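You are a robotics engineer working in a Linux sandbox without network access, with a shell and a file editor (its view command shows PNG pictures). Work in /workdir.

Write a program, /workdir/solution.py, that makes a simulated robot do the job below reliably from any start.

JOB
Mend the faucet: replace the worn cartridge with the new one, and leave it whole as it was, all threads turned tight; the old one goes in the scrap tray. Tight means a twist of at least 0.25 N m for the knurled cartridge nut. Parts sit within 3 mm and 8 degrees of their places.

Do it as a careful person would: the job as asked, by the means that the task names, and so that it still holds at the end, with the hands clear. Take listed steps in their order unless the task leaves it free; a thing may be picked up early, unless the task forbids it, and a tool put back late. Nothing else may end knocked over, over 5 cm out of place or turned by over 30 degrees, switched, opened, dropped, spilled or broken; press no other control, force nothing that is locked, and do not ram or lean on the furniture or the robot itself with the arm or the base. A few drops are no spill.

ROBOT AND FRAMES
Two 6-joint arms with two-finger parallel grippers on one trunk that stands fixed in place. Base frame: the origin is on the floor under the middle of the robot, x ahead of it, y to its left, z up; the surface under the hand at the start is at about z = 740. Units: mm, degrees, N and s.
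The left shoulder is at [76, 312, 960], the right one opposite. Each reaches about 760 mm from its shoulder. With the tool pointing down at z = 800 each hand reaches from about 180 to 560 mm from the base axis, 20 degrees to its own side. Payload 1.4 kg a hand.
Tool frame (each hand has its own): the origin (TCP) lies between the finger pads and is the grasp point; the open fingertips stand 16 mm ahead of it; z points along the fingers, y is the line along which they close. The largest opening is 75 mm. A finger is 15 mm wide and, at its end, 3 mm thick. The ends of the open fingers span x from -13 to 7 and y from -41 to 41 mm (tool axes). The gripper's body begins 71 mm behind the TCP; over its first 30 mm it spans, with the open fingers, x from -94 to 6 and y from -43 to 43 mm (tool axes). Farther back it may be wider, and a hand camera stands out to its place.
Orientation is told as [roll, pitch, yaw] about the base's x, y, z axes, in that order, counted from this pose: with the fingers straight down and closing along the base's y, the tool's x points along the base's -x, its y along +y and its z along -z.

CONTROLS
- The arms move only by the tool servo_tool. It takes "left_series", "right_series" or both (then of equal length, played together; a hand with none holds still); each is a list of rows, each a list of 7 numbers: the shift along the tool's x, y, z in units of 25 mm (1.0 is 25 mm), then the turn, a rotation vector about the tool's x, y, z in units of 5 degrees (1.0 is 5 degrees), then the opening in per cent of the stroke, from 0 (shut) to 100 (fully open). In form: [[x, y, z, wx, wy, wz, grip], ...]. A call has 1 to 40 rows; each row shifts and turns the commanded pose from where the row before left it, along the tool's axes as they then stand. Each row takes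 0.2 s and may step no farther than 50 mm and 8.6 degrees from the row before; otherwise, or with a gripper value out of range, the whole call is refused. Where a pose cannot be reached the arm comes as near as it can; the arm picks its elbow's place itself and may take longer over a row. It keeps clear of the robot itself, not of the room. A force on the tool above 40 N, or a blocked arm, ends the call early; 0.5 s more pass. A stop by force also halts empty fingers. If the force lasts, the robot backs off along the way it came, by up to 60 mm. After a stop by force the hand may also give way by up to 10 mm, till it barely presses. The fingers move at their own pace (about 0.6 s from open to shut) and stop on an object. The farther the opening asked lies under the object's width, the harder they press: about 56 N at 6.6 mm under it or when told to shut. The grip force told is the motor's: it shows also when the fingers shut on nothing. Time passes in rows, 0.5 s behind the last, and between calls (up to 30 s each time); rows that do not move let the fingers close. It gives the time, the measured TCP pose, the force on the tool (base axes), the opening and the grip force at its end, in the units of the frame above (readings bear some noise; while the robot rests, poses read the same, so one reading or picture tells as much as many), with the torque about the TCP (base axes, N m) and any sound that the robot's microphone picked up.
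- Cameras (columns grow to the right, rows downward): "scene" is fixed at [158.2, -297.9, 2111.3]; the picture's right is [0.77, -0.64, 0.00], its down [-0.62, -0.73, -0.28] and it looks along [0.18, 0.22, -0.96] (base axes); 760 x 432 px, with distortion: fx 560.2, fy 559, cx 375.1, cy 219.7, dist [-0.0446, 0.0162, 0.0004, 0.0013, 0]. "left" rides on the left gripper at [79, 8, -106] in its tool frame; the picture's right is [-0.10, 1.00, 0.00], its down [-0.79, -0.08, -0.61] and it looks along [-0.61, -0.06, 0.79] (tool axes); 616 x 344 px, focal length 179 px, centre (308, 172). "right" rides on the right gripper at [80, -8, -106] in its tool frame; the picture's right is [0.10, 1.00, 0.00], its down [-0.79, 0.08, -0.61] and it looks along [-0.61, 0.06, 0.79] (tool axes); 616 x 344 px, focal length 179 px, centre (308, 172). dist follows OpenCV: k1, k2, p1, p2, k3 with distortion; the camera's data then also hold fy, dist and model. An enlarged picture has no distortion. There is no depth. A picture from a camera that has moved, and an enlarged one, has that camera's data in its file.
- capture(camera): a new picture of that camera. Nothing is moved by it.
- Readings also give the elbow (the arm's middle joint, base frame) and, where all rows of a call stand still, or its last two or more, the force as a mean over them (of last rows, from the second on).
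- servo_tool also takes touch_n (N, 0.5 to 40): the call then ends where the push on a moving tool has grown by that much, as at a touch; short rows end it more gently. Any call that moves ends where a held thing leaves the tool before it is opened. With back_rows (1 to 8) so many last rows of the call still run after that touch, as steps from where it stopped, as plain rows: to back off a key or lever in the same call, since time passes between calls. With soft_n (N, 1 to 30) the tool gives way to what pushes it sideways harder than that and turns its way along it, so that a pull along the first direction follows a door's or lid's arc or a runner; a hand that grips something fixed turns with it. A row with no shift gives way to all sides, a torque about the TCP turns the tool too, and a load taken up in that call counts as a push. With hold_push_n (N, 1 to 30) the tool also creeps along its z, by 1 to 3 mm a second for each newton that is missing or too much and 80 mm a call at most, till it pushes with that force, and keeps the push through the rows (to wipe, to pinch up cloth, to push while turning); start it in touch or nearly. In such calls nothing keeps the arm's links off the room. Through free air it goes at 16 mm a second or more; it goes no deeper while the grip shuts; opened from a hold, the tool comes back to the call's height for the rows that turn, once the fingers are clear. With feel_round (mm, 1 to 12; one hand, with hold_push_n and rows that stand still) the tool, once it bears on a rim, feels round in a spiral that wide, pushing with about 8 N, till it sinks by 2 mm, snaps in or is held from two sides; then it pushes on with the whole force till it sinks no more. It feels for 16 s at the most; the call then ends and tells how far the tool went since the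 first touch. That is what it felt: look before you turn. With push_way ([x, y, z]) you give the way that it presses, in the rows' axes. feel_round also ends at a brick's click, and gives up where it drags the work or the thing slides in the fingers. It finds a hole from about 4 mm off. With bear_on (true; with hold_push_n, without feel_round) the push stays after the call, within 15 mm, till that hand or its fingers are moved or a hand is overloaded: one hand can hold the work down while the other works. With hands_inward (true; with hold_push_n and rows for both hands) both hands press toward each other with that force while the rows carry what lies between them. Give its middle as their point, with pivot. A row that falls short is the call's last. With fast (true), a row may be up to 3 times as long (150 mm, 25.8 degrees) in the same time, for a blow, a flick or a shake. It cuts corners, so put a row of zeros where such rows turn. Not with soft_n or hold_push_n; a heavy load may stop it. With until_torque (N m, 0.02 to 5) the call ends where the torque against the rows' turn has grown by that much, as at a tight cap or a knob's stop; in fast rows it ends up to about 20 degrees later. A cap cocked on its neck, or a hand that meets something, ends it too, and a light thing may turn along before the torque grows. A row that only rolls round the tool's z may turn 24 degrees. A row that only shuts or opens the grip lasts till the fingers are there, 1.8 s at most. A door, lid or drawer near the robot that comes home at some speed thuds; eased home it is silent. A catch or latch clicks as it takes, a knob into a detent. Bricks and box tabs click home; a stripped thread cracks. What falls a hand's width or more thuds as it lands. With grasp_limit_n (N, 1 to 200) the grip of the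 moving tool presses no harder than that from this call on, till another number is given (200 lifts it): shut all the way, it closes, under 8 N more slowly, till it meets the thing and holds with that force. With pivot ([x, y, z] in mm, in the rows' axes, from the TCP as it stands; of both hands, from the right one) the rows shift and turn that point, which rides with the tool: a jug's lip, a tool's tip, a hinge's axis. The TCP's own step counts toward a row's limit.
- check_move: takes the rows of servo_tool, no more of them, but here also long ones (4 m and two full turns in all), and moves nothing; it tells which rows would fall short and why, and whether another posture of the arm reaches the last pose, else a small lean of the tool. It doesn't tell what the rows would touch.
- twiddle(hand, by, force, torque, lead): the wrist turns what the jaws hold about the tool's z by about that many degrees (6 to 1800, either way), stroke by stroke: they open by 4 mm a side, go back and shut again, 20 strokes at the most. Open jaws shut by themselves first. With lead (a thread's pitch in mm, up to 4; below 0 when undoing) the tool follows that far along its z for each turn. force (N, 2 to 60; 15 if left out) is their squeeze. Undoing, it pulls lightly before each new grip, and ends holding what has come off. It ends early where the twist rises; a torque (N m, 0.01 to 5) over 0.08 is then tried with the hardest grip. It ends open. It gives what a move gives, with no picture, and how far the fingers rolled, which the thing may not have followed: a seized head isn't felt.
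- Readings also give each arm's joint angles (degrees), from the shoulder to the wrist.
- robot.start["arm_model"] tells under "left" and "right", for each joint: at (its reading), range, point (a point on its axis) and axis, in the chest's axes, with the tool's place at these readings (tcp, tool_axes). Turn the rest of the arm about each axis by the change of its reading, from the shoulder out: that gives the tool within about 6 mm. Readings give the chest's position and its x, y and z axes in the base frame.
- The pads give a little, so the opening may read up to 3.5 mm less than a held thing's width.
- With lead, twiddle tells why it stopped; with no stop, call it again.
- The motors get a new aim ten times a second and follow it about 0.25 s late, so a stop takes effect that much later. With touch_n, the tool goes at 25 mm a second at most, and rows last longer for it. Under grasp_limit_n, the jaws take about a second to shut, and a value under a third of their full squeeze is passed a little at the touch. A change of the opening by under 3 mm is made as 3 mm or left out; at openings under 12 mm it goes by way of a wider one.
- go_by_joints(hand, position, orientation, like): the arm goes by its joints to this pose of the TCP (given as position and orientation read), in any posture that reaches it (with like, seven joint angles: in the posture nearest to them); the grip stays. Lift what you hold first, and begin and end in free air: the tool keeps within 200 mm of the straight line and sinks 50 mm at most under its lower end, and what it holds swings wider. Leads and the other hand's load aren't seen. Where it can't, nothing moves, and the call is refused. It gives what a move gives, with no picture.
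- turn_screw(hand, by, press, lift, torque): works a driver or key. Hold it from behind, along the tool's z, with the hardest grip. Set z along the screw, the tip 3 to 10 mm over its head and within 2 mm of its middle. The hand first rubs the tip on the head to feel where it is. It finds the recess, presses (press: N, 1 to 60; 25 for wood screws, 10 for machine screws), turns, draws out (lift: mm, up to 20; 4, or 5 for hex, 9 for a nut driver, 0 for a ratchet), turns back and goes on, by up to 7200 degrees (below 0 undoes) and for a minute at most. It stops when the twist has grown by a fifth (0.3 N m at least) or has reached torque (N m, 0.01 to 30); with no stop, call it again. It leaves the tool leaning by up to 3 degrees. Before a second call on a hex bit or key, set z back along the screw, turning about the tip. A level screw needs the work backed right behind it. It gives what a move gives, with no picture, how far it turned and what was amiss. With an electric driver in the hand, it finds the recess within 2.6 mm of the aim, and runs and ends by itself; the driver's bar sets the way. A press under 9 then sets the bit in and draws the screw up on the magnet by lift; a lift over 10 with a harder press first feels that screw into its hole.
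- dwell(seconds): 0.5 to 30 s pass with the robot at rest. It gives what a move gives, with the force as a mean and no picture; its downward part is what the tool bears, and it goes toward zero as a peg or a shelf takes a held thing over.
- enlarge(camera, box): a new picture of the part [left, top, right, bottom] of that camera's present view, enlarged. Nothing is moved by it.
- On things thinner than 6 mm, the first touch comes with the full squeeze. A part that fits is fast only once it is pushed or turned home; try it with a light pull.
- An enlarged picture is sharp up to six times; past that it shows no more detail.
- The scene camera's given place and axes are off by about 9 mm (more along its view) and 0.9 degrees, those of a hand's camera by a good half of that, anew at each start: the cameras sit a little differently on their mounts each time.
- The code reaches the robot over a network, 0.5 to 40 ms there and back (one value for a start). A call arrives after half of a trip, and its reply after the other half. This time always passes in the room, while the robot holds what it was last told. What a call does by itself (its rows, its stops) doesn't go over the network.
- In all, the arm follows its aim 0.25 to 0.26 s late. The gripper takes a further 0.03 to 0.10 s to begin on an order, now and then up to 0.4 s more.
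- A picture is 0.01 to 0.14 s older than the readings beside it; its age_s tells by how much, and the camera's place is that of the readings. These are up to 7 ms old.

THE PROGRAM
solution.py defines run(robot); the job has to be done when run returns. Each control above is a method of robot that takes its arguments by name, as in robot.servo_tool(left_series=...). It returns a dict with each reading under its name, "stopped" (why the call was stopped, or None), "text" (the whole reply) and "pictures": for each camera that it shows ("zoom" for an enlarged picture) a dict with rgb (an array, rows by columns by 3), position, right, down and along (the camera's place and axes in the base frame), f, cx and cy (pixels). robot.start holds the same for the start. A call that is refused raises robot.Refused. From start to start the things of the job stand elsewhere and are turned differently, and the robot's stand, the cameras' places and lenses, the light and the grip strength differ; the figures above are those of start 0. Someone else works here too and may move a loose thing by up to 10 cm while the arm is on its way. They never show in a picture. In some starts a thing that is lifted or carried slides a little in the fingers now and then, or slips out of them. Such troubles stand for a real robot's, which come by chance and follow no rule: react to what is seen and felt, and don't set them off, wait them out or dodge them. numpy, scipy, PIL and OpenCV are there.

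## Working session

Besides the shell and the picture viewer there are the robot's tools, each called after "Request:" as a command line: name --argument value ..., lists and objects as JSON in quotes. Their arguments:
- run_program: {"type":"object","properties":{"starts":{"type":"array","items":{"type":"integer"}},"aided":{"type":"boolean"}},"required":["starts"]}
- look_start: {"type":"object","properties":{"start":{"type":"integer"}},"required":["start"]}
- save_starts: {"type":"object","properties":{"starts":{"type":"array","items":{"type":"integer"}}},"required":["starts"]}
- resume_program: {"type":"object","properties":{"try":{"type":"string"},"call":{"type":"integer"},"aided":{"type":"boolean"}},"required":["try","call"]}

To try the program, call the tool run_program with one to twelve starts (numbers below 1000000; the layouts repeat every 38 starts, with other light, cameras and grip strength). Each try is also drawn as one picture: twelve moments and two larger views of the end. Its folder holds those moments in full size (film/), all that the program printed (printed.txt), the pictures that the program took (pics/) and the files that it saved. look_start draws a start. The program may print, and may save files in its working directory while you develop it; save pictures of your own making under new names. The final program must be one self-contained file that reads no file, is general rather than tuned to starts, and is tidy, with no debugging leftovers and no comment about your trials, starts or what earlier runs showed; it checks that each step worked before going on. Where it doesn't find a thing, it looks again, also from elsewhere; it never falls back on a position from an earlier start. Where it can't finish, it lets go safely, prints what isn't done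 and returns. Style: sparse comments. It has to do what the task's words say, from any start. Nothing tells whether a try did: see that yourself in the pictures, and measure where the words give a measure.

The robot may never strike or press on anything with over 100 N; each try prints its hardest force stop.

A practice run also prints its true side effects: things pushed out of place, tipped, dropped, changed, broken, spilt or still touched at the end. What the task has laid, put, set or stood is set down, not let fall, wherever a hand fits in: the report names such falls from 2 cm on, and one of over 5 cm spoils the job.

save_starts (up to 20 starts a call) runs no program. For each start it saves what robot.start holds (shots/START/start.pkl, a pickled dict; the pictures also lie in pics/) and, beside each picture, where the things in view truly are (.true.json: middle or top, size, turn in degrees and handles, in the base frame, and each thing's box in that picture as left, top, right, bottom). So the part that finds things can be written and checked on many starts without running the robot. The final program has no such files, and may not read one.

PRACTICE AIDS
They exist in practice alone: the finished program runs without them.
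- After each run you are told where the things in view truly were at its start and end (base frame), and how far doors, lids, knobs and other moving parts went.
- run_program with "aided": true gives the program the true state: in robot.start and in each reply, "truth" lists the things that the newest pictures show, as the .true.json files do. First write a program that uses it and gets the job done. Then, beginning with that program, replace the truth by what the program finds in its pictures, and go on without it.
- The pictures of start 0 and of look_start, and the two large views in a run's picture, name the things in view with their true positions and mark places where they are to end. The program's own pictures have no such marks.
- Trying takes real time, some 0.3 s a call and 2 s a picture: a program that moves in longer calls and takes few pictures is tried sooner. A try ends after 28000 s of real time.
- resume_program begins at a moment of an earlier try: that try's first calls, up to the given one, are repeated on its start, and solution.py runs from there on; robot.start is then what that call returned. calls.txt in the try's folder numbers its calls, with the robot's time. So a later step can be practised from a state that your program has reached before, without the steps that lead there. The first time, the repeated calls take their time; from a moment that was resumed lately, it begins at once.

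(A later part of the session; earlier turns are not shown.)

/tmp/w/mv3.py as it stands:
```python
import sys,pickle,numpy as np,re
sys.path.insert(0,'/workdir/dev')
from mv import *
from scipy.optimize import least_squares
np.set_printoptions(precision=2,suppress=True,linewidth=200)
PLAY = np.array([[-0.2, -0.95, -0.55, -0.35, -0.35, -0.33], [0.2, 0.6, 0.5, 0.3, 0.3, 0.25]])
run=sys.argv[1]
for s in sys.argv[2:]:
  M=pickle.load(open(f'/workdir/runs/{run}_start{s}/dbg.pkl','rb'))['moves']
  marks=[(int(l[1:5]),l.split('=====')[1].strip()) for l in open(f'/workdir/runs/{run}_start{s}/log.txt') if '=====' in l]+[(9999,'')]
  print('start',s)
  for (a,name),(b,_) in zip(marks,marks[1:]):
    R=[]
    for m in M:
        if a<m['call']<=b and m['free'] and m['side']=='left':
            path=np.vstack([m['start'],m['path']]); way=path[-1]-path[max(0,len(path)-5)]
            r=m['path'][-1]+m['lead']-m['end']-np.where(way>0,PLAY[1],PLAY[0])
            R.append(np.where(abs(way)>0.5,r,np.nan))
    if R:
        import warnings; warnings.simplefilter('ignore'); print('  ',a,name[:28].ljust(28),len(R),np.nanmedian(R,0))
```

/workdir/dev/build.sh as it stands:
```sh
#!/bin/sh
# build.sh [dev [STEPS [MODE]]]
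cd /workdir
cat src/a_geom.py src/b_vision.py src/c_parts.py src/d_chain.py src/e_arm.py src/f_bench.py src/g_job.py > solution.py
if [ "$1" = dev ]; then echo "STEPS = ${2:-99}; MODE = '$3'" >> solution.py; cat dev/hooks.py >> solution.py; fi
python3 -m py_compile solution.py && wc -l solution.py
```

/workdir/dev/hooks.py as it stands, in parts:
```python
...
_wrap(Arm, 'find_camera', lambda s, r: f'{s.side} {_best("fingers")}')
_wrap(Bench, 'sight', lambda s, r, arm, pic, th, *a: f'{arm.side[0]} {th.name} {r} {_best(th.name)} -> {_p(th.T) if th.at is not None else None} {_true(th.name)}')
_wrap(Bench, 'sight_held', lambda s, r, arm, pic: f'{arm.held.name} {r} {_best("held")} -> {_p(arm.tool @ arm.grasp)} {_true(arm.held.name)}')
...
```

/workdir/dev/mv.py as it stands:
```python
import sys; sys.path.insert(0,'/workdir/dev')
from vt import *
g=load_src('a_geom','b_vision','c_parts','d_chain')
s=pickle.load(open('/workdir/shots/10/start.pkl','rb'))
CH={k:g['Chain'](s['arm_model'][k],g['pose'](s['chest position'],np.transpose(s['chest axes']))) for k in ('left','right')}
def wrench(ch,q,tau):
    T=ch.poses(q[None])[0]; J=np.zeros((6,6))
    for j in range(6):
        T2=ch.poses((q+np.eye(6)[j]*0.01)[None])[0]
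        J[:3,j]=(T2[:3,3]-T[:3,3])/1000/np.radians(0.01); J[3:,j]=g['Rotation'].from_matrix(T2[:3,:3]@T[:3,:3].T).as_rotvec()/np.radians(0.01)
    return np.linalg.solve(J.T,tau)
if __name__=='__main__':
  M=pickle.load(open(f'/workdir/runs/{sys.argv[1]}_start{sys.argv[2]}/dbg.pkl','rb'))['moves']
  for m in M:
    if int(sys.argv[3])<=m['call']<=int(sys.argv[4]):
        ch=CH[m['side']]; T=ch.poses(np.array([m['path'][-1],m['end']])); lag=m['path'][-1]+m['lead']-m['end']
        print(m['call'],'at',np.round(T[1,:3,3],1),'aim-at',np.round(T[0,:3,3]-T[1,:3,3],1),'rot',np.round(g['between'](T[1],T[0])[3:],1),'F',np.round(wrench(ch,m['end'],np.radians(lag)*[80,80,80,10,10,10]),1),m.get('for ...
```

Request:
run_program --starts '[18,3,8,12]' --aided true

```text
start 18: the program ran to its end; ended at 25 s after 17 calls; force stops 0; side effects: none; picture: runs/035_start18/film.png
truly, at the start (base frame, mm): new cartridge middle [590.0, 150.0, 778.0], turned -5.0 degrees; faucet lever middle [475.0, 366.0, 872.0], turned -180.0 degrees; faucet dome middle [475.0, 330.0, 842.0], turned -180.0 degrees; scrap tray top [413.0, 216.0, 744.0], turned -22.0 degrees; bleach cup middle [230.0, 340.0, 756.0], turned -82.0 degrees; scrap tray middle [413.0, 216.0, 751.0], turned -22.0 degrees; cup cover middle [290.0, 140.0, 749.0], turned -86.0 degrees
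truly, at the end (base frame, mm): new cartridge middle [590.0, 150.0, 778.0], turned -5.0 degrees; heat limit ring middle [475.0, 330.0, 848.0], turned -180.0 degrees; faucet lever middle [475.0, 366.0, 872.0], turned -180.0 degrees; knurled cartridge nut middle [475.0, 330.0, 835.0], turned -180.0 degrees; faucet dome middle [475.0, 330.0, 842.0], turned -180.0 degrees; worn cartridge middle [475.0, 331.0, 840.0], turned -180.0 degrees; scrap tray top [413.0, 216.0, 744.0], turned -22.0 degrees; scrap tray middle [413.0, 216.0, 751.0], turned -22.0 degrees; bleach cup middle [230.0, 340.0, 756.0], turned -82.0 degrees; cup cover middle [290.0, 140.0, 749.0], turned -86.0 degrees; leaflet middle [779.0, 248.0, 873.0], turned -91.0 degrees
^^^^^^^
  File "solution.py", line 1284, in pick
    if not self.close_on(arm, part, grasp, lift):
           ~~~~~~~~~~~~~^^^^^^^^^^^^^^^^^^^^^^^^
  File "solution.py", line 1676, in g
    try: r = f(self, *a, **k)
             ~^^^^^^^^^^^^^^^
  File "solution.py", line 1262, in close_on
    if not self.look(arm, part):
           ~~~~~~~~~^^^^^^^^^^^
  File "solution.py", line 1058, in look
    seen = self.sight(arm, picture, thing, [raised(thing.T, height) for height in heights], MOUNTED, favour=0.05)
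  File "solution.py", line 1680, in g
    _log(name, fmt(self, r, *a, **k)); return r
               ~~~^^^^^^^^^^^^^^^^^^
TypeError: <lambda>() got an unexpected keyword argument 'favour'

calls 17 pics 6 real 26 cpu 10

start 3: the program ran to its end; ended at 27 s after 17 calls; force stops 0; side effects: none; picture: runs/035_start3/film.png
truly, at the start (base frame, mm): new cartridge middle [650.0, 248.0, 778.0], turned -97.0 degrees; heat limit ring middle [475.0, 180.0, 848.0], turned -180.0 degrees; faucet lever middle [475.0, 216.0, 872.0], turned -180.0 degrees; faucet dome middle [475.0, 180.0, 842.0], turned -180.0 degrees; scrap tray top [511.0, -119.0, 744.0], turned -82.0 degrees; cup cover middle [290.0, -10.0, 749.0], turned -86.0 degrees; bleach cup middle [230.0, 190.0, 756.0], turned -82.0 degrees; scrap tray middle [511.0, -119.0, 751.0], turned -82.0 degrees
truly, at the end (base frame, mm): new cartridge middle [650.0, 248.0, 778.0], turned -97.0 degrees; heat limit ring middle [475.0, 180.0, 848.0], turned -180.0 degrees; faucet lever middle [475.0, 216.0, 872.0], turned -180.0 degrees; knurled cartridge nut middle [475.0, 180.0, 835.0], turned -180.0 degrees; faucet dome middle [475.0, 180.0, 842.0], turned -180.0 degrees; worn cartridge middle [475.0, 181.0, 840.0], turned -180.0 degrees; scrap tray top [511.0, -119.0, 744.0], turned -82.0 degrees; bleach cup middle [230.0, 190.0, 756.0], turned -82.0 degrees; cup cover middle [290.0, -10.0, 749.0], turned -86.0 degrees; scrap tray middle [511.0, -119.0, 751.0], turned -82.0 degrees; leaflet middle [729.0, -103.0, 873.0], turned -88.0 degrees
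^^^^^^^
  File "solution.py", line 1284, in pick
    if not self.close_on(arm, part, grasp, lift):
           ~~~~~~~~~~~~~^^^^^^^^^^^^^^^^^^^^^^^^
  File "solution.py", line 1676, in g
    try: r = f(self, *a, **k)
             ~^^^^^^^^^^^^^^^
  File "solution.py", line 1262, in close_on
    if not self.look(arm, part):
           ~~~~~~~~~^^^^^^^^^^^
  File "solution.py", line 1058, in look
    seen = self.sight(arm, picture, thing, [raised(thing.T, height) for height in heights], MOUNTED, favour=0.05)
  File "solution.py", line 1680, in g
    _log(name, fmt(self, r, *a, **k)); return r
               ~~~^^^^^^^^^^^^^^^^^^
TypeError: <lambda>() got an unexpected keyword argument 'favour'

calls 17 pics 6 real 29 cpu 10

start 8: the program ran to its end; ended at 25 s after 17 calls; force stops 0; side effects: none; picture: runs/035_start8/film.png
truly, at the start (base frame, mm): new cartridge middle [566.0, 22.0, 778.0], turned 76.0 degrees; heat limit ring middle [475.0, 180.0, 848.0], turned -180.0 degrees; faucet lever middle [475.0, 216.0, 872.0], turned -180.0 degrees; faucet dome middle [475.0, 180.0, 842.0], turned -180.0 degrees; scrap tray top [423.0, -181.0, 744.0], turned 138.0 degrees; scrap tray middle [423.0, -181.0, 751.0], turned 138.0 degrees; cup cover middle [290.0, -10.0, 749.0], turned -86.0 degrees; bleach cup middle [230.0, 190.0, 756.0], turned -82.0 degrees; leaflet middle [750.0, -49.0, 873.0], turned -100.0 degrees
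truly, at the end (base frame, mm): new cartridge middle [566.0, 22.0, 778.0], turned 76.0 degrees; heat limit ring middle [475.0, 180.0, 848.0], turned -180.0 degrees; faucet lever middle [475.0, 216.0, 872.0], turned -180.0 degrees; knurled cartridge nut middle [475.0, 180.0, 835.0], turned -180.0 degrees; faucet dome middle [475.0, 180.0, 842.0], turned -180.0 degrees; worn cartridge middle [475.0, 181.0, 840.0], turned -180.0 degrees; scrap tray top [423.0, -181.0, 744.0], turned 138.0 degrees; bleach cup middle [230.0, 190.0, 756.0], turned -82.0 degrees; cup cover middle [290.0, -10.0, 749.0], turned -86.0 degrees; leaflet middle [750.0, -49.0, 873.0], turned -100.0 degrees; scrap tray middle [423.0, -181.0, 751.0], turned 138.0 degrees
^^^^^^^
  File "solution.py", line 1284, in pick
    if not self.close_on(arm, part, grasp, lift):
           ~~~~~~~~~~~~~^^^^^^^^^^^^^^^^^^^^^^^^
  File "solution.py", line 1676, in g
    try: r = f(self, *a, **k)
             ~^^^^^^^^^^^^^^^
  File "solution.py", line 1262, in close_on
    if not self.look(arm, part):
           ~~~~~~~~~^^^^^^^^^^^
  File "solution.py", line 1058, in look
    seen = self.sight(arm, picture, thing, [raised(thing.T, height) for height in heights], MOUNTED, favour=0.05)
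  File "solution.py", line 1680, in g
    _log(name, fmt(self, r, *a, **k)); return r
               ~~~^^^^^^^^^^^^^^^^^^
TypeError: <lambda>() got an unexpected keyword argument 'favour'

calls 17 pics 6 real 26 cpu 10

start 12: the program ran to its end; ended at 26 s after 17 calls; force stops 0; side effects: none; picture: runs/035_start12/film.png
truly, at the start (base frame, mm): new cartridge middle [519.0, 66.0, 778.0], turned 72.0 degrees; heat limit ring middle [525.0, 180.0, 848.0], turned -180.0 degrees; faucet lever middle [525.0, 216.0, 872.0], turned -180.0 degrees; faucet dome middle [525.0, 180.0, 842.0], turned -180.0 degrees; scrap tray top [475.0, -155.0, 744.0], turned 176.0 degrees; scrap tray middle [475.0, -155.0, 751.0], turned 176.0 degrees; bleach cup middle [280.0, 190.0, 756.0], turned -82.0 degrees; cup cover middle [340.0, -10.0, 749.0], turned -86.0 degrees
truly, at the end (base frame, mm): new cartridge middle [519.0, 66.0, 778.0], turned 72.0 degrees; heat limit ring middle [525.0, 180.0, 848.0], turned -180.0 degrees; faucet lever middle [525.0, 216.0, 872.0], turned -180.0 degrees; faucet dome middle [525.0, 180.0, 842.0], turned -180.0 degrees; worn cartridge middle [525.0, 181.0, 840.0], turned -180.0 degrees; scrap tray top [475.0, -155.0, 744.0], turned 176.0 degrees; bleach cup middle [280.0, 190.0, 756.0], turned -82.0 degrees; cup cover middle [340.0, -10.0, 749.0], turned -86.0 degrees; leaflet middle [825.0, 16.0, 873.0], turned -100.0 degrees; scrap tray middle [475.0, -155.0, 751.0], turned 176.0 degrees
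^^^^^^^
  File "solution.py", line 1284, in pick
    if not self.close_on(arm, part, grasp, lift):
           ~~~~~~~~~~~~~^^^^^^^^^^^^^^^^^^^^^^^^
  File "solution.py", line 1676, in g
    try: r = f(self, *a, **k)
             ~^^^^^^^^^^^^^^^
  File "solution.py", line 1262, in close_on
    if not self.look(arm, part):
           ~~~~~~~~~^^^^^^^^^^^
  File "solution.py", line 1058, in look
    seen = self.sight(arm, picture, thing, [raised(thing.T, height) for height in heights], MOUNTED, favour=0.05)
  File "solution.py", line 1680, in g
    _log(name, fmt(self, r, *a, **k)); return r
               ~~~^^^^^^^^^^^^^^^^^^
TypeError: <lambda>() got an unexpected keyword argument 'favour'

calls 17 pics 6 real 27 cpu 10
```

```bash
cd /workdir && sed -i "s/lambda s, r, arm, pic, th, \*a: /lambda s, r, arm, pic, th, *a, **k: /" dev/hooks.py && sh dev/build.sh dev 99 && cat runs/035_start8/log.txt | head -30
```

```text
1759 solution.py
[   0    0.0] ===== find the faucet, the new cartridge and the tray
[   4    3.4]  find_camera left n1 score 0.77 match 0.79 cnt 141 d[ 2.36  2.71 -3.21  0.2  -0.02 -0.25]
[   8    7.6]  find_camera right n1 score 0.78 match 0.79 cnt 150 d[ 7.86  1.94  2.86 -0.03  0.26  0.14]
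[  11   11.6]   travel l (433.4,214.3,940.6 y-30.0 t15.0) err [-0.06  0.28  0.43]
[  13   11.6]   sight l faucet True n4 score 0.50 match 0.53 cnt 337 d[20.56  0.47 -3.93  0.93  2.93 -1.  ] -> (466.7,178.3,740.0 y-8.5 t0.0) 
[  13   11.6]  find faucet flat True base False
[  13   11.6] survey shift [  4.17 -19.19   0.  ] tray (422.7,-188.1,740.0 y48.0 t0.0) new (556.3,20.2,740.0 y-90.0 t0.0)
[  13   11.6] ===== take the lever off
[  13   11.6] plan lever left (466.1,174.8,879.8 y81.5 t9.0) stops False
[  16   25.0]   travel l (466.1,174.8,906.3 y81.5 t9.0) err [ 0.3  -0.52  0.52]
[  17   25.0]   sight l faucet True n1 score 0.45 match 0.49 cnt 330 d[-4.19 -4.31  0.71 -0.94  1.91  0.74] -> (472.1,177.7,740.0 y-2.3 t0.0) 
[  17   25.0]   Traceback (most recent call last):
  File "solution.py", line 1753, in run
    try: _run0(_Robot(robot))
         ~~~~~^^^^^^^^^^^^^^^
  File "solution.py", line 1631, in run
    while steps and attempt(robot, *steps[0]):
                    ~~~~~~~^^^^^^^^^^^^^^^^^^
  File "solution.py", line 1621, in attempt
    step()
    ~~~~^^
  File "solution.py", line 1737, in g
    _log('=====', name); f()
                         ~^^
  File "solution.py", line 1365, in put_aside
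    self.move_aside(part)
    ~~~~~~~~~~~~~~~^^^^^^
  File "solution.py", line 1359, in move_aside
    self.set_down(self.take(part, self.spots(part)), self.spots(part))
                  ~~~~~~~~~^^^^^^^^^^^^^^^^^^^^^^^^
```

Request:
run_program --starts '[18,3,8,12]' --aided true

```text
start 18: the program ran to its end; ended at 1239 s after 796 calls; force stops 0; side effects: none; picture: runs/036_start18/film.png
truly, at the start (base frame, mm): new cartridge middle [590.0, 150.0, 778.0], turned -5.0 degrees; faucet lever middle [475.0, 366.0, 872.0], turned -180.0 degrees; faucet dome middle [475.0, 330.0, 842.0], turned -180.0 degrees; scrap tray top [413.0, 216.0, 744.0], turned -22.0 degrees; bleach cup middle [230.0, 340.0, 756.0], turned -82.0 degrees; scrap tray middle [413.0, 216.0, 751.0], turned -22.0 degrees; cup cover middle [290.0, 140.0, 749.0], turned -86.0 degrees
truly, at the end (base frame, mm): new cartridge middle [475.0, 331.0, 840.0], turned -179.0 degrees; heat limit ring middle [474.0, 330.0, 848.0], turned 179.0 degrees; faucet lever middle [474.0, 366.0, 872.0], turned -179.0 degrees; knurled cartridge nut middle [475.0, 330.0, 835.0], turned 82.0 degrees; faucet dome middle [475.0, 330.0, 842.0], turned 180.0 degrees; worn cartridge middle [413.0, 219.0, 782.0], turned -172.0 degrees; scrap tray top [413.0, 216.0, 744.0], turned -22.0 degrees; bleach cup middle [230.0, 340.0, 756.0], turned -82.0 degrees; scrap tray middle [413.0, 216.0, 751.0], turned -22.0 degrees; cup cover middle [290.0, 140.0, 749.0], turned -86.0 degrees
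fit the lever: the lever does not go in
The faucet is mended.
calls 796 pics 91 real 1133 cpu 68

start 3: the program ran to its end; ended at 1132 s after 724 calls; force stops 0; side effects: none; picture: runs/036_start3/film.png
truly, at the start (base frame, mm): new cartridge middle [650.0, 248.0, 778.0], turned -97.0 degrees; heat limit ring middle [475.0, 180.0, 848.0], turned -180.0 degrees; faucet lever middle [475.0, 216.0, 872.0], turned -180.0 degrees; faucet dome middle [475.0, 180.0, 842.0], turned -180.0 degrees; scrap tray top [511.0, -119.0, 744.0], turned -82.0 degrees; cup cover middle [290.0, -10.0, 749.0], turned -86.0 degrees; bleach cup middle [230.0, 190.0, 756.0], turned -82.0 degrees; scrap tray middle [511.0, -119.0, 751.0], turned -82.0 degrees
truly, at the end (base frame, mm): new cartridge middle [475.0, 181.0, 840.0], turned -179.0 degrees; heat limit ring middle [475.0, 179.0, 848.0], turned -179.0 degrees; faucet lever middle [474.0, 215.0, 872.0], turned -179.0 degrees; knurled cartridge nut middle [475.0, 180.0, 835.0], turned 126.0 degrees; faucet dome middle [475.0, 180.0, 842.0], turned -179.0 degrees; worn cartridge middle [513.0, -121.0, 782.0], turned 129.0 degrees; scrap tray top [511.0, -119.0, 744.0], turned -81.0 degrees; bleach cup middle [230.0, 190.0, 756.0], turned -82.0 degrees
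The faucet is mended.
calls 724 pics 92 real 910 cpu 56

start 8: the program ran to its end; ended at 1116 s after 723 calls; force stops 0; side effects: none; picture: runs/036_start8/film.png
truly, at the start (base frame, mm): new cartridge middle [566.0, 22.0, 778.0], turned 76.0 degrees; heat limit ring middle [475.0, 180.0, 848.0], turned -180.0 degrees; faucet lever middle [475.0, 216.0, 872.0], turned -180.0 degrees; faucet dome middle [475.0, 180.0, 842.0], turned -180.0 degrees; scrap tray top [423.0, -181.0, 744.0], turned 138.0 degrees; scrap tray middle [423.0, -181.0, 751.0], turned 138.0 degrees; cup cover middle [290.0, -10.0, 749.0], turned -86.0 degrees; bleach cup middle [230.0, 190.0, 756.0], turned -82.0 degrees; leaflet middle [750.0, -49.0, 873.0], turned -100.0 degrees
truly, at the end (base frame, mm): new cartridge middle [475.0, 181.0, 840.0], turned 179.0 degrees; heat limit ring middle [475.0, 180.0, 848.0], turned 180.0 degrees; faucet lever middle [475.0, 216.0, 872.0], turned 179.0 degrees; knurled cartridge nut middle [475.0, 180.0, 835.0], turned 177.0 degrees; faucet dome middle [475.0, 180.0, 842.0], turned 180.0 degrees; worn cartridge middle [424.0, -182.0, 782.0], turned 139.0 degrees; scrap tray top [423.0, -181.0, 744.0], turned 138.0 degrees; bleach cup middle [230.0, 190.0, 756.0], turned -82.0 degrees; scrap tray middle [423.0, -181.0, 751.0], turned 138.0 degrees
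The faucet is mended.
calls 723 pics 83 real 987 cpu 56

start 12: the program ran to its end; ended at 1101 s after 685 calls; force stops 0; side effects: none; picture: runs/036_start12/film.png
truly, at the start (base frame, mm): new cartridge middle [519.0, 66.0, 778.0], turned 72.0 degrees; heat limit ring middle [525.0, 180.0, 848.0], turned -180.0 degrees; faucet lever middle [525.0, 216.0, 872.0], turned -180.0 degrees; faucet dome middle [525.0, 180.0, 842.0], turned -180.0 degrees; scrap tray top [475.0, -155.0, 744.0], turned 176.0 degrees; scrap tray middle [475.0, -155.0, 751.0], turned 176.0 degrees; bleach cup middle [280.0, 190.0, 756.0], turned -82.0 degrees; cup cover middle [340.0, -10.0, 749.0], turned -86.0 degrees
truly, at the end (base frame, mm): new cartridge middle [525.0, 181.0, 840.0], turned 177.0 degrees; heat limit ring middle [525.0, 180.0, 848.0], turned 180.0 degrees; faucet lever middle [526.0, 216.0, 872.0], turned 177.0 degrees; faucet dome middle [525.0, 180.0, 842.0], turned 179.0 degrees; worn cartridge middle [474.0, -158.0, 782.0], turned 147.0 degrees; scrap tray top [475.0, -155.0, 744.0], turned 176.0 degrees; bleach cup middle [280.0, 190.0, 756.0], turned -82.0 degrees; scrap tray middle [475.0, -155.0, 751.0], turned 176.0 degrees
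take the nut off: the nut slipped out of the fingers
The faucet is mended.
calls 685 pics 82 real 900 cpu 63
```

```bash
cd /workdir && cat dev/lg.sh && for s in 18 3 8 12; do echo "== $s"; grep -n -E "=====|TROUBLE|REFUSED|STOP|TEXT| enter |tighten|play" runs/036_start$s/log.txt | cut -c1-170; done; python3 /tmp/w/mv3.py 036 18 3 8 12
```

```text
#!/bin/sh
# lg.sh RUN START FROM TO [grep -v pattern]
grep -v "route vias" /workdir/runs/$1_start$2/log.txt | awk -F'[][ ]+' -v a=${3:-0} -v b=${4:-99999} '$2>=a && $2<=b' | grep -Ev "${5:-zzzz}" | sed -E 's/ match [0-9.]* / /; s/  */ /g; s/^\[ ?([0-9]+) [0-9.]*\]/\1/; s/ n1 score / /; s/ cnt [0-9]+//; s/ d\[[^]]*\]//; s/\.0([],) ])/\1/g' | cut -c1-${W:-150}
== 18
1:[   0    0.0] ===== find the faucet, the new cartridge and the tray
8:[  13   11.2] ===== take the lever off
21:[  37   53.7] ===== take the dome off
29:[  49   73.3]  TEXT heard: pop
35:[  60   88.0] ===== take the ring off
48:[  82  119.9] ===== take the nut off
73:[ 203  347.4] ===== put the worn cartridge in the scrap tray
90:[ 231  382.6] ===== fit the new cartridge
139:[ 312  488.8]  enter new cartridge [ 0.55 -0.94]
144:[ 317  495.3] ===== fit the nut
160:[ 340  529.5]  enter nut [-1.13 -0.18]
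165:[ 345  535.0] ===== tighten the nut
188:[ 527  834.3] tighten TRUE [475.0, 330.0] foot 828.0 y-98 t0
189:[ 527  834.3] ===== fit the ring
207:[ 558  882.8]  enter ring [0.22 1.06]
212:[ 563  888.4] ===== fit the dome
228:[ 584  918.8]  enter dome [-0.52 -1.72]
234:[ 590  928.1]   TEXT heard: snap
241:[ 596  933.5] ===== fit the lever
342:[ 753 1175.9]  enter TROUBLE the lever does not go in
343:[ 755 1178.3] fit TROUBLE the lever does not go in
344:[ 755 1178.3] ===== fit the lever
364:[ 789 1228.0]  enter lever [0.24 0.02]
369:[ 796 1239.5] play [[-0.2  -0.72 -0.52 -0.32 -0.33 -0.37]
== 3
1:[   0    0.0] ===== find the faucet, the new cartridge and the tray
8:[  13   14.2] ===== take the lever off
21:[  36   56.3] ===== take the dome off
29:[  51   79.1]  TEXT heard: pop
35:[  63   95.9] ===== take the ring off
48:[  89  132.7] ===== take the nut off
73:[ 217  369.0] ===== put the worn cartridge in the scrap tray
104:[ 275  454.0] ===== fit the new cartridge
163:[ 382  610.2]  enter new cartridge [ 0.96 -0.83]
168:[ 387  616.8] ===== fit the nut
199:[ 430  670.6]  enter nut [ 0.03 -0.55]
204:[ 435  676.1] ===== tighten the nut
227:[ 627  989.5] tighten TRUE [475.0, 180.0] foot 828.0 y-54 t0
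228:[ 627  989.5] ===== fit the ring
244:[ 651 1023.6]  enter ring [0.6 2.4]
249:[ 656 1029.4] ===== fit the dome
265:[ 679 1063.6]  enter dome [0.51 1.28]
272:[ 686 1074.8]   TEXT heard: snap
279:[ 692 1080.4] ===== fit the lever
295:[ 717 1119.9]  enter lever [-0.97  0.04]
300:[ 724 1131.6] play [[-0.24 -0.79 -0.58 -0.32 -0.3  -0.34]
== 8
1:[   0    0.0] ===== find the faucet, the new cartridge and the tray
8:[  13   11.7] ===== take the lever off
21:[  39   56.3] ===== take the dome off
29:[  50   72.3]  TEXT heard: pop
35:[  61   87.4] ===== take the ring off
48:[  83  116.6] ===== take the nut off
73:[ 208  346.6] ===== put the worn cartridge in the scrap tray
104:[ 265  427.8] ===== fit the new cartridge
143:[ 329  515.7]  enter new cartridge [1.14 1.61]
148:[ 334  522.2] ===== fit the nut
164:[ 358  555.9]  enter nut [0.2  0.93]
169:[ 363  561.4] ===== tighten the nut
192:[ 551  868.6] tighten TRUE [475.0, 180.0] foot 828.0 y-3 t0
193:[ 551  868.6] ===== fit the ring
209:[ 575  902.2]  enter ring [-0.95  0.27]
214:[ 580  907.8] ===== fit the dome
230:[ 600  937.2]  enter dome [ 0.04 -0.49]
237:[ 607  948.2]   TEXT heard: snap
244:[ 613  953.7] ===== fit the lever
307:[ 716 1104.8]  enter lever [-1.27  0.51]
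312:[ 723 1116.2] play [[-0.15 -0.76 -0.54 -0.37 -0.28 -0.19]
== 12
1:[   0    0.0] ===== find the faucet, the new cartridge and the tray
8:[  13   12.8] ===== take the lever off
21:[  37   53.2] ===== take the dome off
29:[  52   76.6]  TEXT heard: pop
35:[  63   92.4] ===== take the ring off
48:[  89  127.7] ===== take the nut off
69:[ 209  352.1] STOP stopped in row 10 (left hand): the held thing left the tool; the commanded pose is now the measured one
70:[ 209  352.1] ===== take the nut off
87:[ 238  398.9] ===== put the worn cartridge in the scrap tray
118:[ 299  490.0] ===== fit the new cartridge
159:[ 369  593.9]  enter new cartridge [0.48 0.82]
164:[ 374  600.4] ===== fit the nut
180:[ 399  637.4]  enter nut [0.46 1.57]
185:[ 404  643.0] ===== tighten the nut
208:[ 588  956.5] tighten TRUE [525.0, 180.0] foot 828.0 y16 t0
209:[ 588  956.5] ===== fit the ring
227:[ 616  997.8]  enter ring [-0.52 -1.53]
232:[ 621 1003.8] ===== fit the dome
248:[ 643 1036.9]  enter dome [ 0.19 -0.07]
255:[ 650 1048.5]   TEXT heard: snap
262:[ 656 1054.9] ===== fit the lever
278:[ 678 1088.4]  enter lever [-0.51  0.36]
283:[ 685 1100.5] play [[-0.26 -0.69 -0.71 -0.15 -0.38 -0.42]
start 18
   0 find the faucet, the new car 2 [ 0.11 -0.08 -0.02 -0.22  0.06  0.02]
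   13 take the lever off           8 [ 0.06  0.1  -0.02 -0.   -0.02  0.21]
   37 take the dome off            8 [-0.03  0.19  0.01  0.16   nan  0.2 ]
   60 take the ring off            8 [ 0.11  0.04  0.07 -0.15  0.06  0.07]
   82 take the nut off             19 [ 0.07  0.12 -0.23  0.1   0.06  0.13]
   203 put the worn cartridge in th 9 [-0.08  0.08 -0.07 -0.16   nan  0.23]
   231 fit the new cartridge        26 [-0.    0.05  0.05 -0.21 -0.04  0.07]
   317 fit the nut                  9 [ 0.07  0.21 -0.3   0.07  0.24  0.08]
   345 tighten the nut              16 [-0.02  0.08  0.04 -0.1   0.02  0.  ]
   527 fit the ring                 10 [-0.08  0.16 -0.4   0.21 -0.08  0.05]
   563 fit the dome                 9 [-0.02  0.13 -0.24 -0.09 -0.12 -0.03]
   596 fit the lever                46 [-0.13  0.02  0.01 -0.08  0.05 -0.1 ]
   755 fit the lever                14 [-0.02  0.27 -0.21 -0.   -0.08 -0.12]
start 3
   0 find the faucet, the new car 2 [-0.11  0.03  0.34 -0.49  0.13 -0.21]
   13 take the lever off           8 [-0.06 -0.07  0.06 -0.04 -0.01  0.24]
   36 take the dome off            8 [-0.01  0.09 -0.11  0.14  0.12  0.11]
   63 take the ring off            8 [ 0.01  0.08  0.   -0.11  0.01  0.25]
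   89 take the nut off             19 [-0.33  0.06 -0.25  0.15 -0.07  0.  ]
   217 put the worn cartridge in th 9 [ 0.07  0.13 -0.03  0.04   nan -0.06]
   275 fit the new cartridge        33 [-0.07 -0.   -0.01 -0.19 -0.05  0.05]
   387 fit the nut                  16 [ 0.    0.12 -0.21 -0.01  0.21  0.13]
   435 tighten the nut              16 [-0.11  0.1  -0.08 -0.01 -0.14 -0.03]
   627 fit the ring                 9 [ 0.05  0.13 -0.12 -0.03 -0.04  0.24]
   656 fit the dome                 9 [-0.05 -0.03 -0.01 -0.11 -0.09 -0.17]
   692 fit the lever                10 [-0.12  0.21 -0.15  0.09  0.11  0.01]
start 8
   0 find the faucet, the new car 2 [ 0.19 -0.05  0.01 -0.09  0.07  0.27]
   13 take the lever off           8 [-0.15  0.01  0.08 -0.06  0.12  0.06]
   39 take the dome off            8 [-0.08  0.04  0.04 -0.23 -0.1  -0.07]
   61 take the ring off            8 [-0.02  0.26  0.01 -0.05   nan  0.1 ]
   83 take the nut off             19 [ 0.13 -0.07 -0.12 -0.08 -0.   -0.11]
   208 put the worn cartridge in th 9 [-0.2   0.17 -0.19  0.03   nan  0.08]
   265 fit the new cartridge        21 [ 0.06  0.11 -0.14 -0.06 -0.08  0.05]
   334 fit the nut                  9 [ 0.06 -0.03 -0.09 -0.05 -0.1   0.1 ]
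   363 tighten the nut              16 [ 0.15  0.15 -0.03  0.05  0.02 -0.02]
   551 fit the ring                 9 [  nan  0.11 -0.23  0.1   0.11  0.12]
   580 fit the dome                 9 [ 0.1   0.19 -0.27  0.29   nan -0.07]
   613 fit the lever                31 [ 0.03  0.23  0.32 -0.12  0.09  0.05]
start 12
   0 find the faucet, the new car 2 [ 0.01 -0.02 -0.03 -0.21   nan  0.23]
   13 take the lever off           8 [ 0.02  0.01 -0.04  0.12  0.04  0.09]
   37 take the dome off            8 [ 0.08  0.3  -0.07  0.   -0.01  0.24]
   63 take the ring off            8 [-0.03  0.32 -0.23  0.2  -0.07  0.09]
   89 take the nut off             15 [-0.11  0.22 -0.19  0.1   0.   -0.14]
   209 take the nut off             9 [-0.1   0.2  -0.19  0.14 -0.18  0.15]
   238 put the worn cartridge in th 9 [-0.19 -0.07  0.06 -0.38  0.08  0.03]
   299 fit the new cartridge        22 [ 0.03  0.01 -0.02 -0.07 -0.    0.18]
   374 fit the nut                  9 [-0.15  0.07 -0.13 -0.18 -0.03  0.  ]
   404 tighten the nut              16 [-0.07  0.17 -0.23  0.26  0.16 -0.16]
   588 fit the ring                 10 [-0.04  0.12 -0.01  0.06   nan  0.1 ]
   621 fit the dome                 9 [ 0.02  0.05 -0.12  0.06   nan  0.01]
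   656 fit the lever                10 [ 0.    0.07 -0.38  0.11 -0.1  -0.03]
```

```bash
cd /workdir && W=170 dev/lg.sh 036 18 596 800
```

```text
596 sight l faucet True 0.66 -> (476.1,328.7,740 y-0.5 t0) 
596 sight l new cartridge True 0.68 -> (475.6,329.3,803.1 y1.5 t0.5) TRUE [475, 331] foot 802 y1 t0
596 fit dome at (0.1,0.1,85.9 y-0 t0.3) TRUE [475, 330] foot 826 y0 t0 stem 2 TRUE [475, 331] foot 802 y1 t0
596 ===== fit the lever
596 plan lever left (395.8,42.1,759.1 y-29.9 t12) stops False
599 travel l (395.8,42.1,839.1 y-29.9 t12) err [-1.01 0.14 -0.06]
600 sight l lever True 0.72 -> (399.5,40.5,740 y-120.3 t0) TRUE [430, 26] foot 740 y-120 t0
603 sight l lever True 0.74 -> (400.1,42.1,740 y-120.2 t0) TRUE [430, 26] foot 740 y-120 t0
606 close_on lever True w 29.6 tool (395.5,43.7,759.2 y-30.7 t11.7)
608 pick lever True
610 travel l (476.2,324.1,906.1 y91.5 t12) err [ 0.69 -0.36 -0.51]
611 sight_held lever True n2 score 0.73 -> (477,328.7,886.6 y1.7 t0.5) TRUE [476, 362] foot 888 y2 t1
611 sight l faucet True 0.63 -> (476.2,328.9,740 y-0.5 t0) 
612 bring [ 0. 0. 26.5] () -> [-1.7 -0.18 26.45]
613 bring [ 0. 0. 21.5] () -> [ 0.76 -0.8 20.5 ]
614 sight_held lever True n2 score 0.75 -> (477,328.3,880.9 y1.4 t0.3) TRUE [474, 365] foot 880 y2 t0
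614 sight l faucet True 0.60 -> (476.3,328.7,740 y-0.5 t0) 
615 bring [ 0. 0. 21.5] () -> [ 0.49 -1.09 19.99]
620 bring [0. 0. 8.5] () -> [ 1.01 -0.65 17.15]
621 bring [ 0. 0. 21.5] () -> [ 0.04 0.81 24. ]
626 bring [0. 0. 8.5] () -> [ 0.33 0.62 17.18]
627 bring [-0.25 -0.5 21.5 ] () -> [-0.02 0.3 21.14]
628 bring [-0.25 -0.5 8.5 ] () -> [ 1.32 -0.79 16.96]
629 bring [-0.25 -0.5 21.5 ] () -> [-0.47 -0.67 22.15]
630 sight_held lever True n2 score 0.75 -> (475.8,328.2,882.7 y1.4 t0.3) TRUE [473, 364] foot 881 y2 t1
630 sight l faucet True 0.62 -> (476.3,328.7,740 y-0.5 t0) 
631 bring [-0.25 -0.5 21.5 ] () -> [ 0.11 0.01 22.05]
632 bring [-0.25 -0.5 8.5 ] () -> [-0.2 -0.8 16.52]
633 bring [-0.25 0.25 21.5 ] () -> [ 0.58 1.63 25.39]
638 bring [-0.25 0.25 8.5 ] () -> [ 0.52 0.04 16.32]
639 bring [-0.25 0.75 21.5 ] () -> [-0.67 0.53 22.62]
641 bring [-0.25 0.75 8.5 ] () -> [-0.23 0.13 16.39]
642 bring [ 0. 1.25 21.5 ] () -> [ 0.56 0.84 22.66]
643 sight_held lever True n2 score 0.75 -> (476.8,329.8,883.1 y1.6 t0.3) TRUE [474, 364] foot 882 y2 t1
643 sight l faucet True 0.62 -> (476.4,328.8,740 y-0.5 t0) 
644 bring [ 0. 1.25 21.5 ] () -> [ 0.13 0.21 22.25]
649 bring [0. 1.25 8.5 ] () -> [-0.23 1. 16.24]
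650 bring [-0.25 -1.25 21.5 ] () -> [-0.76 -2.32 21.12]
654 bring [-0.25 -1.25 8.5 ] () -> [-0.6 -0.49 16.16]
655 bring [ 0. -1.5 21.5] () -> [-0.21 -2.01 22.34]
658 bring [ 0. -1.5 8.5] () -> [-0.58 -0.76 16.01]
659 bring [ 0.25 1.5 21.5 ] () -> [ 0.85 0.43 24.68]
660 sight_held lever True n2 score 0.75 -> (477.1,329.4,885.1 y1.4 t0.3) TRUE [475, 364] foot 885 y2 t1
660 sight l faucet True 0.63 -> (476.4,328.9,740 y-0.6 t0) 
661 bring [ 0.25 1.5 21.5 ] () -> [ 0.84 0.23 23.52]
666 bring [0.25 1.5 8.5 ] () -> [-0.38 1.49 16.18]
667 bring [ 0. -1.75 21.5 ] () -> [-0.41 -1.58 19.76]
671 bring [ 0. -1.75 8.5 ] () -> [-0.35 -2.82 16.13]
672 bring [ 0.5 1.5 21.5] () -> [ 1.59 0.25 25.96]
677 bring [0.5 1.5 8.5] () -> [ 0.78 1.73 15.93]
678 bring [ 0. -1.5 21.5] () -> [-0.42 -1.51 21.53]
679 sight_held lever True n2 score 0.74 -> (476.1,327.4,882.1 y1.1 t0.2) TRUE [474, 365] foot 881 y2 t1
679 sight l faucet True 0.62 -> (476.5,328.8,740 y-0.6 t0) 
680 bring [ 0. -1.5 21.5] () -> [ 0.51 -1.93 21.81]
681 bring [ 0. -1.5 8.5] () -> [-0.07 -1.17 16.31]
682 bring [ 0.75 1. 21.5 ] () -> [ 0.99 0.32 24.67]
684 bring [0.75 1. 8.5 ] () -> [ 0.01 0.79 16.18]
685 bring [-0.25 -1.75 21.5 ] () -> [-0.49 -1.93 19.57]
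688 bring [-0.25 -1.75 8.5 ] () -> [-1.65 -0.8 16.43]
689 bring [ 0. -1.75 21.5 ] () -> [ 0.12 -2.14 21.18]
690 sight_held lever True n2 score 0.76 -> (476.6,326.8,881.7 y1.3 t0.4) TRUE [474, 362] foot 881 y2 t1
690 sight l faucet True 0.63 -> (476.5,328.8,740 y-0.6 t0) 
691 bring [ 0. -1.75 21.5 ] () -> [ 0.03 -1.34 21.58]
692 bring [ 0. -1.75 8.5 ] () -> [ 0.14 -2.17 16.09]
693 bring [ 1. 0.75 21.5 ] () -> [ 1.47 0.31 23.73]
698 bring [1. 0.75 8.5 ] () -> [-0.54 0.64 16.27]
699 bring [ 1. 0.75 21.5 ] () -> [ 1. 0.81 22.01]
700 bring [1. 0.75 8.5 ] () -> [ 0.84 1.07 16.21]
701 bring [-0.75 -1.75 21.5 ] () -> [-1.49 -1.12 17.92]
702 sight_held lever True n2 score 0.78 -> (475.1,327.7,878.5 y1.8 t0.4) TRUE [472, 363] foot 878 y2 t1
702 sight l faucet True 0.61 -> (476.6,328.8,740 y-0.6 t0) 
703 bring [-0.75 -1.75 21.5 ] () -> [-1.3 -2.33 18.95]
705 bring [-0.75 -1.75 8.5 ] () -> [-2.38 -2.17 15.88]
706 bring [-0.75 -1.75 21.5 ] () -> [-0.51 -0.73 22.14]
711 bring [-0.75 -1.75 8.5 ] () -> [-1.93 -1.12 16.09]
712 bring [-0.5 -1.75 21.5 ] () -> [ 0.56 -2.27 25.25]
717 bring [-0.5 -1.75 8.5 ] () -> [-0.81 -1.67 16.1 ]
718 bring [ 0. 2.25 21.5 ] () -> [ 0.61 0.73 22.86]
719 sight_held lever True n2 score 0.75 -> (477,329.8,883.3 y1.1 t0) TRUE [475, 363] foot 883 y1 t0
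719 sight l faucet True 0.62 -> (476.6,329,740 y-0.5 t0) 
720 bring [ 0. 2.25 21.5 ] () -> [-0.94 2.08 21.96]
721 bring [0. 2.25 8.5 ] () -> [-1.13 2.32 15.83]
722 bring [ 0.25 2.25 21.5 ] () -> [ 1.27 1.84 22.68]
727 bring [0.25 2.25 8.5 ] () -> [-0.15 1.72 15.94]
728 bring [ 0.5 -1.25 21.5 ] () -> [ 0.93 -0.21 25.31]
733 bring [ 0.5 -1.25 8.5 ] () -> [-1.38 0.14 16. ]
734 bring [ 0.5 -1.25 21.5 ] () -> [ 0.37 -1.48 21.98]
735 sight_held lever True n2 score 0.75 -> (476.9,327.6,882.5 y1.2 t0.2) TRUE [474, 364] foot 882 y2 t0
735 sight l faucet True 0.62 -> (476.6,328.9,740 y-0.6 t0) 
736 bring [ 0.5 -1.25 21.5 ] () -> [-0.56 -1.23 20.73]
740 bring [ 0.5 -1.25 8.5 ] () -> [ 0.29 -1.43 16.06]
741 bring [ 0.25 2.5 21.5 ] () -> [-0.24 2.15 21.75]
742 bring [0.25 2.5 8.5 ] () -> [-1.19 3.22 15.85]
743 bring [ 1. 0.25 21.5 ] () -> [ 1.31 0.64 24.3 ]
745 bring [1. 0.25 8.5 ] () -> [ 0.72 -0.23 16.11]
746 bring [ 0.25 2.5 21.5 ] () -> [-0.76 2.24 19.22]
747 sight_held lever True n2 score 0.74 -> (475.9,331.2,879.8 y1.7 t0.4) TRUE [473, 365] foot 879 y2 t1
747 sight l faucet True 0.59 -> (476.6,329,740 y-0.5 t0) 
748 bring [ 0.25 2.5 21.5 ] () -> [ 0.74 2.82 21.53]
749 bring [0.25 2.5 8.5 ] () -> [-0.27 1.5 15.89]
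750 bring [ 0.5 2.5 21.5] () -> [-0.22 2.88 21.88]
751 bring [0.5 2.5 8.5] () -> [ 0.34 1.88 16.17]
752 bring [ 1.25 0.75 21.5 ] () -> [ 1.11 0.83 21.14]
753 bring [1.25 0.75 8.5 ] () -> [ 0.77 0.54 16.13]
753 enter TROUBLE the lever does not go in
755 fit TROUBLE the lever does not go in
755 ===== fit the lever
757 travel l (396,42.7,839.1 y-30.6 t11.5) err [-1.64 2.88 -3.09]
758 sight_held lever True n2 score 0.74 -> (398.6,43,816.5 y-119.8 t0.7) TRUE [429, 29] foot 814 y-119 t1
764 lower (400,40,740 y-120 t0)
765 sight l lever True 0.72 -> (397.9,42,740 y-120.1 t0) TRUE [429, 28] foot 740 y-119 t0
765 plan lever left (394,44.3,759.1 y-30.1 t12) stops False
768 travel l (394,44.3,839.1 y-30.1 t12) err [ 1.12 -0.71 1.24]
769 sight l lever True 0.72 -> (397.3,42.4,740 y-120.2 t0) TRUE [429, 28] foot 740 y-119 t0
772 sight l lever True 0.75 -> (397.2,41.9,740 y-120.1 t0) TRUE [429, 28] foot 740 y-119 t0
779 close_on lever True w 29.6 tool (394.8,43.5,759.8 y-29.8 t12.3)
781 pick lever True
783 travel l (476.8,324.4,906.1 y91.4 t12) err [ 1.3 -0.34 -0.62]
784 sight_held lever True n2 score 0.74 -> (478.1,327.7,886.2 y1.8 t0.3) TRUE [477, 361] foot 886 y2 t1
784 sight l faucet True 0.64 -> (476.6,329.2,740 y-0.6 t0) 
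785 bring [ 0. 0. 26.5] () -> [-0.93 -0.82 24.6 ]
786 bring [ 0. 0. 21.5] () -> [ 1.36 0.69 20.54]
787 sight_held lever True n2 score 0.75 -> (478,329.7,881.2 y1.6 t0.3) TRUE [475, 364] foot 881 y2 t1
787 sight l faucet True 0.60 -> (476.7,329.3,740 y-0.6 t0) 
788 bring [ 0. 0. 21.5] () -> [-0.86 0.12 21.33]
789 bring [0. 0. 8.5] () -> [0.24 0.02 8.87]
789 enter lever [0.24 0.02]
790 bring [ 0.24 0.02 -10. ] ((0, 0, 0),) -> [0.51 0.72 0.22]
794 sight l faucet True 0.58 -> (476.8,329.3,740 y-0.6 t0) 
794 sight l lever True n3 score 0.73 -> (476.9,329.5,861 y1.2 t2.3) TRUE [474, 366] foot 858 y1 t3
794 fit lever at (0.1,0.2,121 y1.8 t2.3) TRUE [474, 366] foot 858 y1 t3 stem 2 TRUE [475, 331] foot 802 y1 t0
796 play [[-0.2 -0.72 -0.52 -0.32 -0.33 -0.37]
```

```bash
cd /workdir && W=170 dev/lg.sh 036 8 613 800; cat dev/pics.py
```

```text
613 sight l faucet True 0.69 -> (476.8,178.5,740 y-0.7 t0) 
613 sight l new cartridge True 0.75 -> (476.3,178.6,802.5 y-1.4 t0.5) TRUE [475, 181] foot 802 y-1 t0
613 fit dome at (-0.1,-0.1,86.4 y-0 t0.3) TRUE [475, 180] foot 826 y0 t0 stem -0.7 TRUE [475, 181] foot 802 y-1 t0
613 ===== fit the lever
613 plan lever left (400.1,355.9,758.6 y89.7 t6) stops False
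616 travel l (400.1,355.9,838.6 y89.7 t6) err [0.75 0.07 3.31]
617 sight l lever True 0.75 -> (400.8,359.4,740 y-0.8 t0) TRUE [399, 391] foot 740 y0 t0
620 sight l lever True 0.74 -> (400.9,358.6,740 y-0.8 t0) TRUE [399, 391] foot 740 y0 t0
623 close_on lever True w 29.6 tool (399.9,355.6,758.2 y89.2 t6)
625 pick lever True
627 travel l (476.7,174.7,905.6 y88.6 t6) err [ 0.53 -1.26 3.96]
628 sight_held lever True n2 score 0.72 -> (477.5,176.6,890.1 y-1.5 t1) TRUE [477, 212] foot 892 y-1 t1
628 sight l faucet True 0.62 -> (476.8,178.6,740 y-0.7 t0) 
629 bring [ 0. 0. 26.5] () -> [ 0.74 -0.63 27.35]
630 bring [ 0. 0. 21.5] () -> [-0.68 1.92 18.44]
631 sight_held lever True n2 score 0.73 -> (476.1,180.5,878.9 y-1.5 t0.4) TRUE [475, 214] foot 878 y-1 t1
631 sight l faucet True 0.59 -> (476.9,178.7,740 y-0.7 t0) 
632 bring [ 0. 0. 21.5] () -> [-0.83 0.7 17.92]
634 bring [0. 0. 8.5] () -> [ 0.11 0.02 15.52]
635 bring [ 0. -0.75 21.5 ] () -> [-0.39 -1.32 22.65]
640 bring [ 0. -0.75 8.5 ] () -> [ 1.14 0.53 15.84]
641 bring [ 0. -0.75 21.5 ] () -> [ 1.51 -0.89 23.72]
645 bring [ 0. -0.75 8.5 ] () -> [ 1.08 1.02 15.6 ]
646 bring [ 0. -0.75 21.5 ] () -> [ 1.87 -1.34 23.44]
647 sight_held lever True n2 score 0.76 -> (478.7,177.3,884 y-1.3 t0.2) TRUE [478, 214] foot 884 y-1 t1
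647 sight l faucet True 0.63 -> (476.9,178.6,740 y-0.7 t0) 
648 bring [ 0. -0.75 21.5 ] () -> [ 1.72 0.56 19.85]
653 bring [ 0. -0.75 8.5 ] () -> [ 0.14 0.53 15.64]
654 bring [ 0. -1. 21.5] () -> [ 1.09 -2.05 22.1 ]
657 bring [ 0. -1. 8.5] () -> [ 0.41 0.59 15.83]
658 bring [ 0. -1. 21.5] () -> [ 0.53 -2.08 20.26]
663 bring [ 0. -1. 8.5] () -> [ 0.56 -1.39 15.78]
664 bring [-0.25 -0.75 21.5 ] () -> [-1.33 0.43 17.51]
665 sight_held lever True n2 score 0.75 -> (475.6,179.1,877.8 y-1.2 t0.5) TRUE [474, 213] foot 878 y-1 t1
665 sight l faucet True 0.60 -> (477,178.7,740 y-0.7 t0) 
666 bring [-0.25 -0.75 21.5 ] () -> [-0.95 -0.58 18.28]
671 bring [-0.25 -0.75 8.5 ] () -> [-1.52 -1.41 15.53]
672 bring [-0.25 -0.75 21.5 ] () -> [ 0.21 -0. 22.77]
674 bring [-0.25 -0.75 8.5 ] () -> [-1.19 -0.09 15.6 ]
675 bring [-0.25 -0.75 21.5 ] () -> [-0.66 -0.62 19.37]
677 bring [-0.25 -0.75 8.5 ] () -> [-0. -0.24 15.49]
678 bring [-0.25 -1. 21.5 ] () -> [-1.42 -1.6 20.65]
679 sight_held lever True n2 score 0.75 -> (475.6,176.9,881.5 y-1.4 t0.3) TRUE [475, 213] foot 881 y-1 t1
679 sight l faucet True 0.59 -> (477,178.6,740 y-0.7 t0) 
680 bring [-0.25 -1. 21.5 ] () -> [ 0.66 -1.25 23.2 ]
685 bring [-0.25 -1. 8.5 ] () -> [-1.52 -1.92 16.44]
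686 bring [-0.25 -1. 21.5 ] () -> [-0.37 -0.83 22.74]
689 bring [-0.25 -1. 8.5 ] () -> [-0.31 -1.5 16.28]
690 bring [-0.25 1.25 21.5 ] () -> [-0.42 0.12 23.41]
695 bring [-0.25 1.25 8.5 ] () -> [-1.2 1.64 16.08]
696 bring [-0.25 1.25 21.5 ] () -> [-0.76 0.27 20.46]
697 sight_held lever True n2 score 0.76 -> (476.2,178.9,880.8 y-1.2 t0.1) TRUE [475, 215] foot 880 y-1 t1
697 sight l faucet True 0.62 -> (477,178.6,740 y-0.7 t0) 
698 bring [-0.25 1.25 21.5 ] () -> [-0.63 1.21 21.86]
699 bring [-0.25 1.25 8.5 ] () -> [-0.78 0.73 16.31]
700 bring [ 0. 1.5 21.5] () -> [ 0.26 1.89 20.91]
701 bring [0. 1.5 8.5] () -> [-1.38 1.02 16.15]
702 bring [ 0. 1.5 21.5] () -> [ 0.74 1.29 24.15]
707 bring [0. 1.5 8.5] () -> [-1.95 1.33 16.01]
708 bring [ 0. 1.5 21.5] () -> [-0.47 1.69 21.73]
709 sight_held lever True n2 score 0.78 -> (476.6,180.2,882.3 y-1.3 t0.1) TRUE [475, 215] foot 882 y-1 t2
709 sight l faucet True 0.61 -> (477,178.7,740 y-0.7 t0) 
710 bring [ 0. 1.5 21.5] () -> [-0.23 1.61 21.8 ]
711 bring [0. 1.5 8.5] () -> [-1.58 0.49 16.44]
712 bring [ 0. 1.5 21.5] () -> [-0.83 0.76 20.82]
716 bring [0. 1.5 8.5] () -> [-1.27 0.51 5.98]
716 enter lever [-1.27 0.51]
717 bring [ -1.27 0.51 -10. ] ((0, 0, 0),) -> [-1.18 -0.54 0.12]
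721 sight l faucet True 0.60 -> (476.7,178.7,740 y-0.7 t0) 
721 sight l lever True n3 score 0.77 -> (476.3,178.9,860.6 y-1.7 t1.9) TRUE [475, 216] foot 858 y-1 t3
721 fit lever at (-0.3,0.2,120.6 y-1 t1.9) TRUE [475, 216] foot 858 y-1 t3 stem -0.7 TRUE [475, 181] foot 802 y-1 t0
723 play [[-0.15 -0.76 -0.54 -0.37 -0.28 -0.19]
import sys,glob,os; sys.path.insert(0,'/workdir/dev')
from vt import *
# pics.py RUN START call,call,... [cols] [scale]   pictures taken at those calls, with the fits drawn in
def by_call(run,start):
    D=f'/workdir/runs/{run}_start{start}'
    calls=[l.split() for l in open(D+'/calls.txt')]
    n=[int(c[0]) for c in calls if c[-1]=='enlarge']
    fs=sorted(glob.glob(D+'/pics/*zoom.png'),key=lambda f:int(os.path.basename(f).split('_')[0]))
    return dict(zip(n,fs))
def load(f):
    d=json.load(open(f[:-4]+'.json')); d['rgb']=np.array(Image.open(f).convert('RGB')); return d
if __name__=='__main__':
    ims=[]
    k=float(sys.argv[3]) if len(sys.argv)>3 else 1
    for item in sys.argv[1].split('+'):
        run,start,cs=item.split(':'); m=by_call(run,start)
        try: dr=pickle.load(open(f'/workdir/runs/{run}_start{start}/dbg.pkl','rb'))['draw']
        except Exception: dr=[]
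        if '-' in cs: a,b=map(int,cs.split('-')); cs=[c for c in m if a<=c<=b]
        else: cs=[int(c) for c in cs.split(',')]
        for c in cs:
            im=cv2.resize(load(m[c])['rgb'],None,fx=k,fy=k,interpolation=cv2.INTER_AREA if k<1 else cv2.INTER_CUBIC); t=f'{start}:{c}'
            for i,d in enumerate([d for d in dr if d[0]==c]):
                t+=f' {d[1][:6]} {d[2]:.2f}'
                if not os.environ.get('RAW'):
                  for p in d[3]: cv2.circle(im,(int(((p[0]+.5)*k-.5)*16),int(((p[1]+.5)*k-.5)*16)),10,[(255,0,255),(0,255,255),(255,255,0)][i%3],-1,cv2.LINE_AA,4)
            cv2.putText(im,t,(4,14),cv2.FONT_HERSHEY_SIMPLEX,0.45,(255,255,0),1,cv2.LINE_AA); ims.append(im)
    sheet(ims,int(sys.argv[2]) if len(sys.argv)>2 else 3)
```

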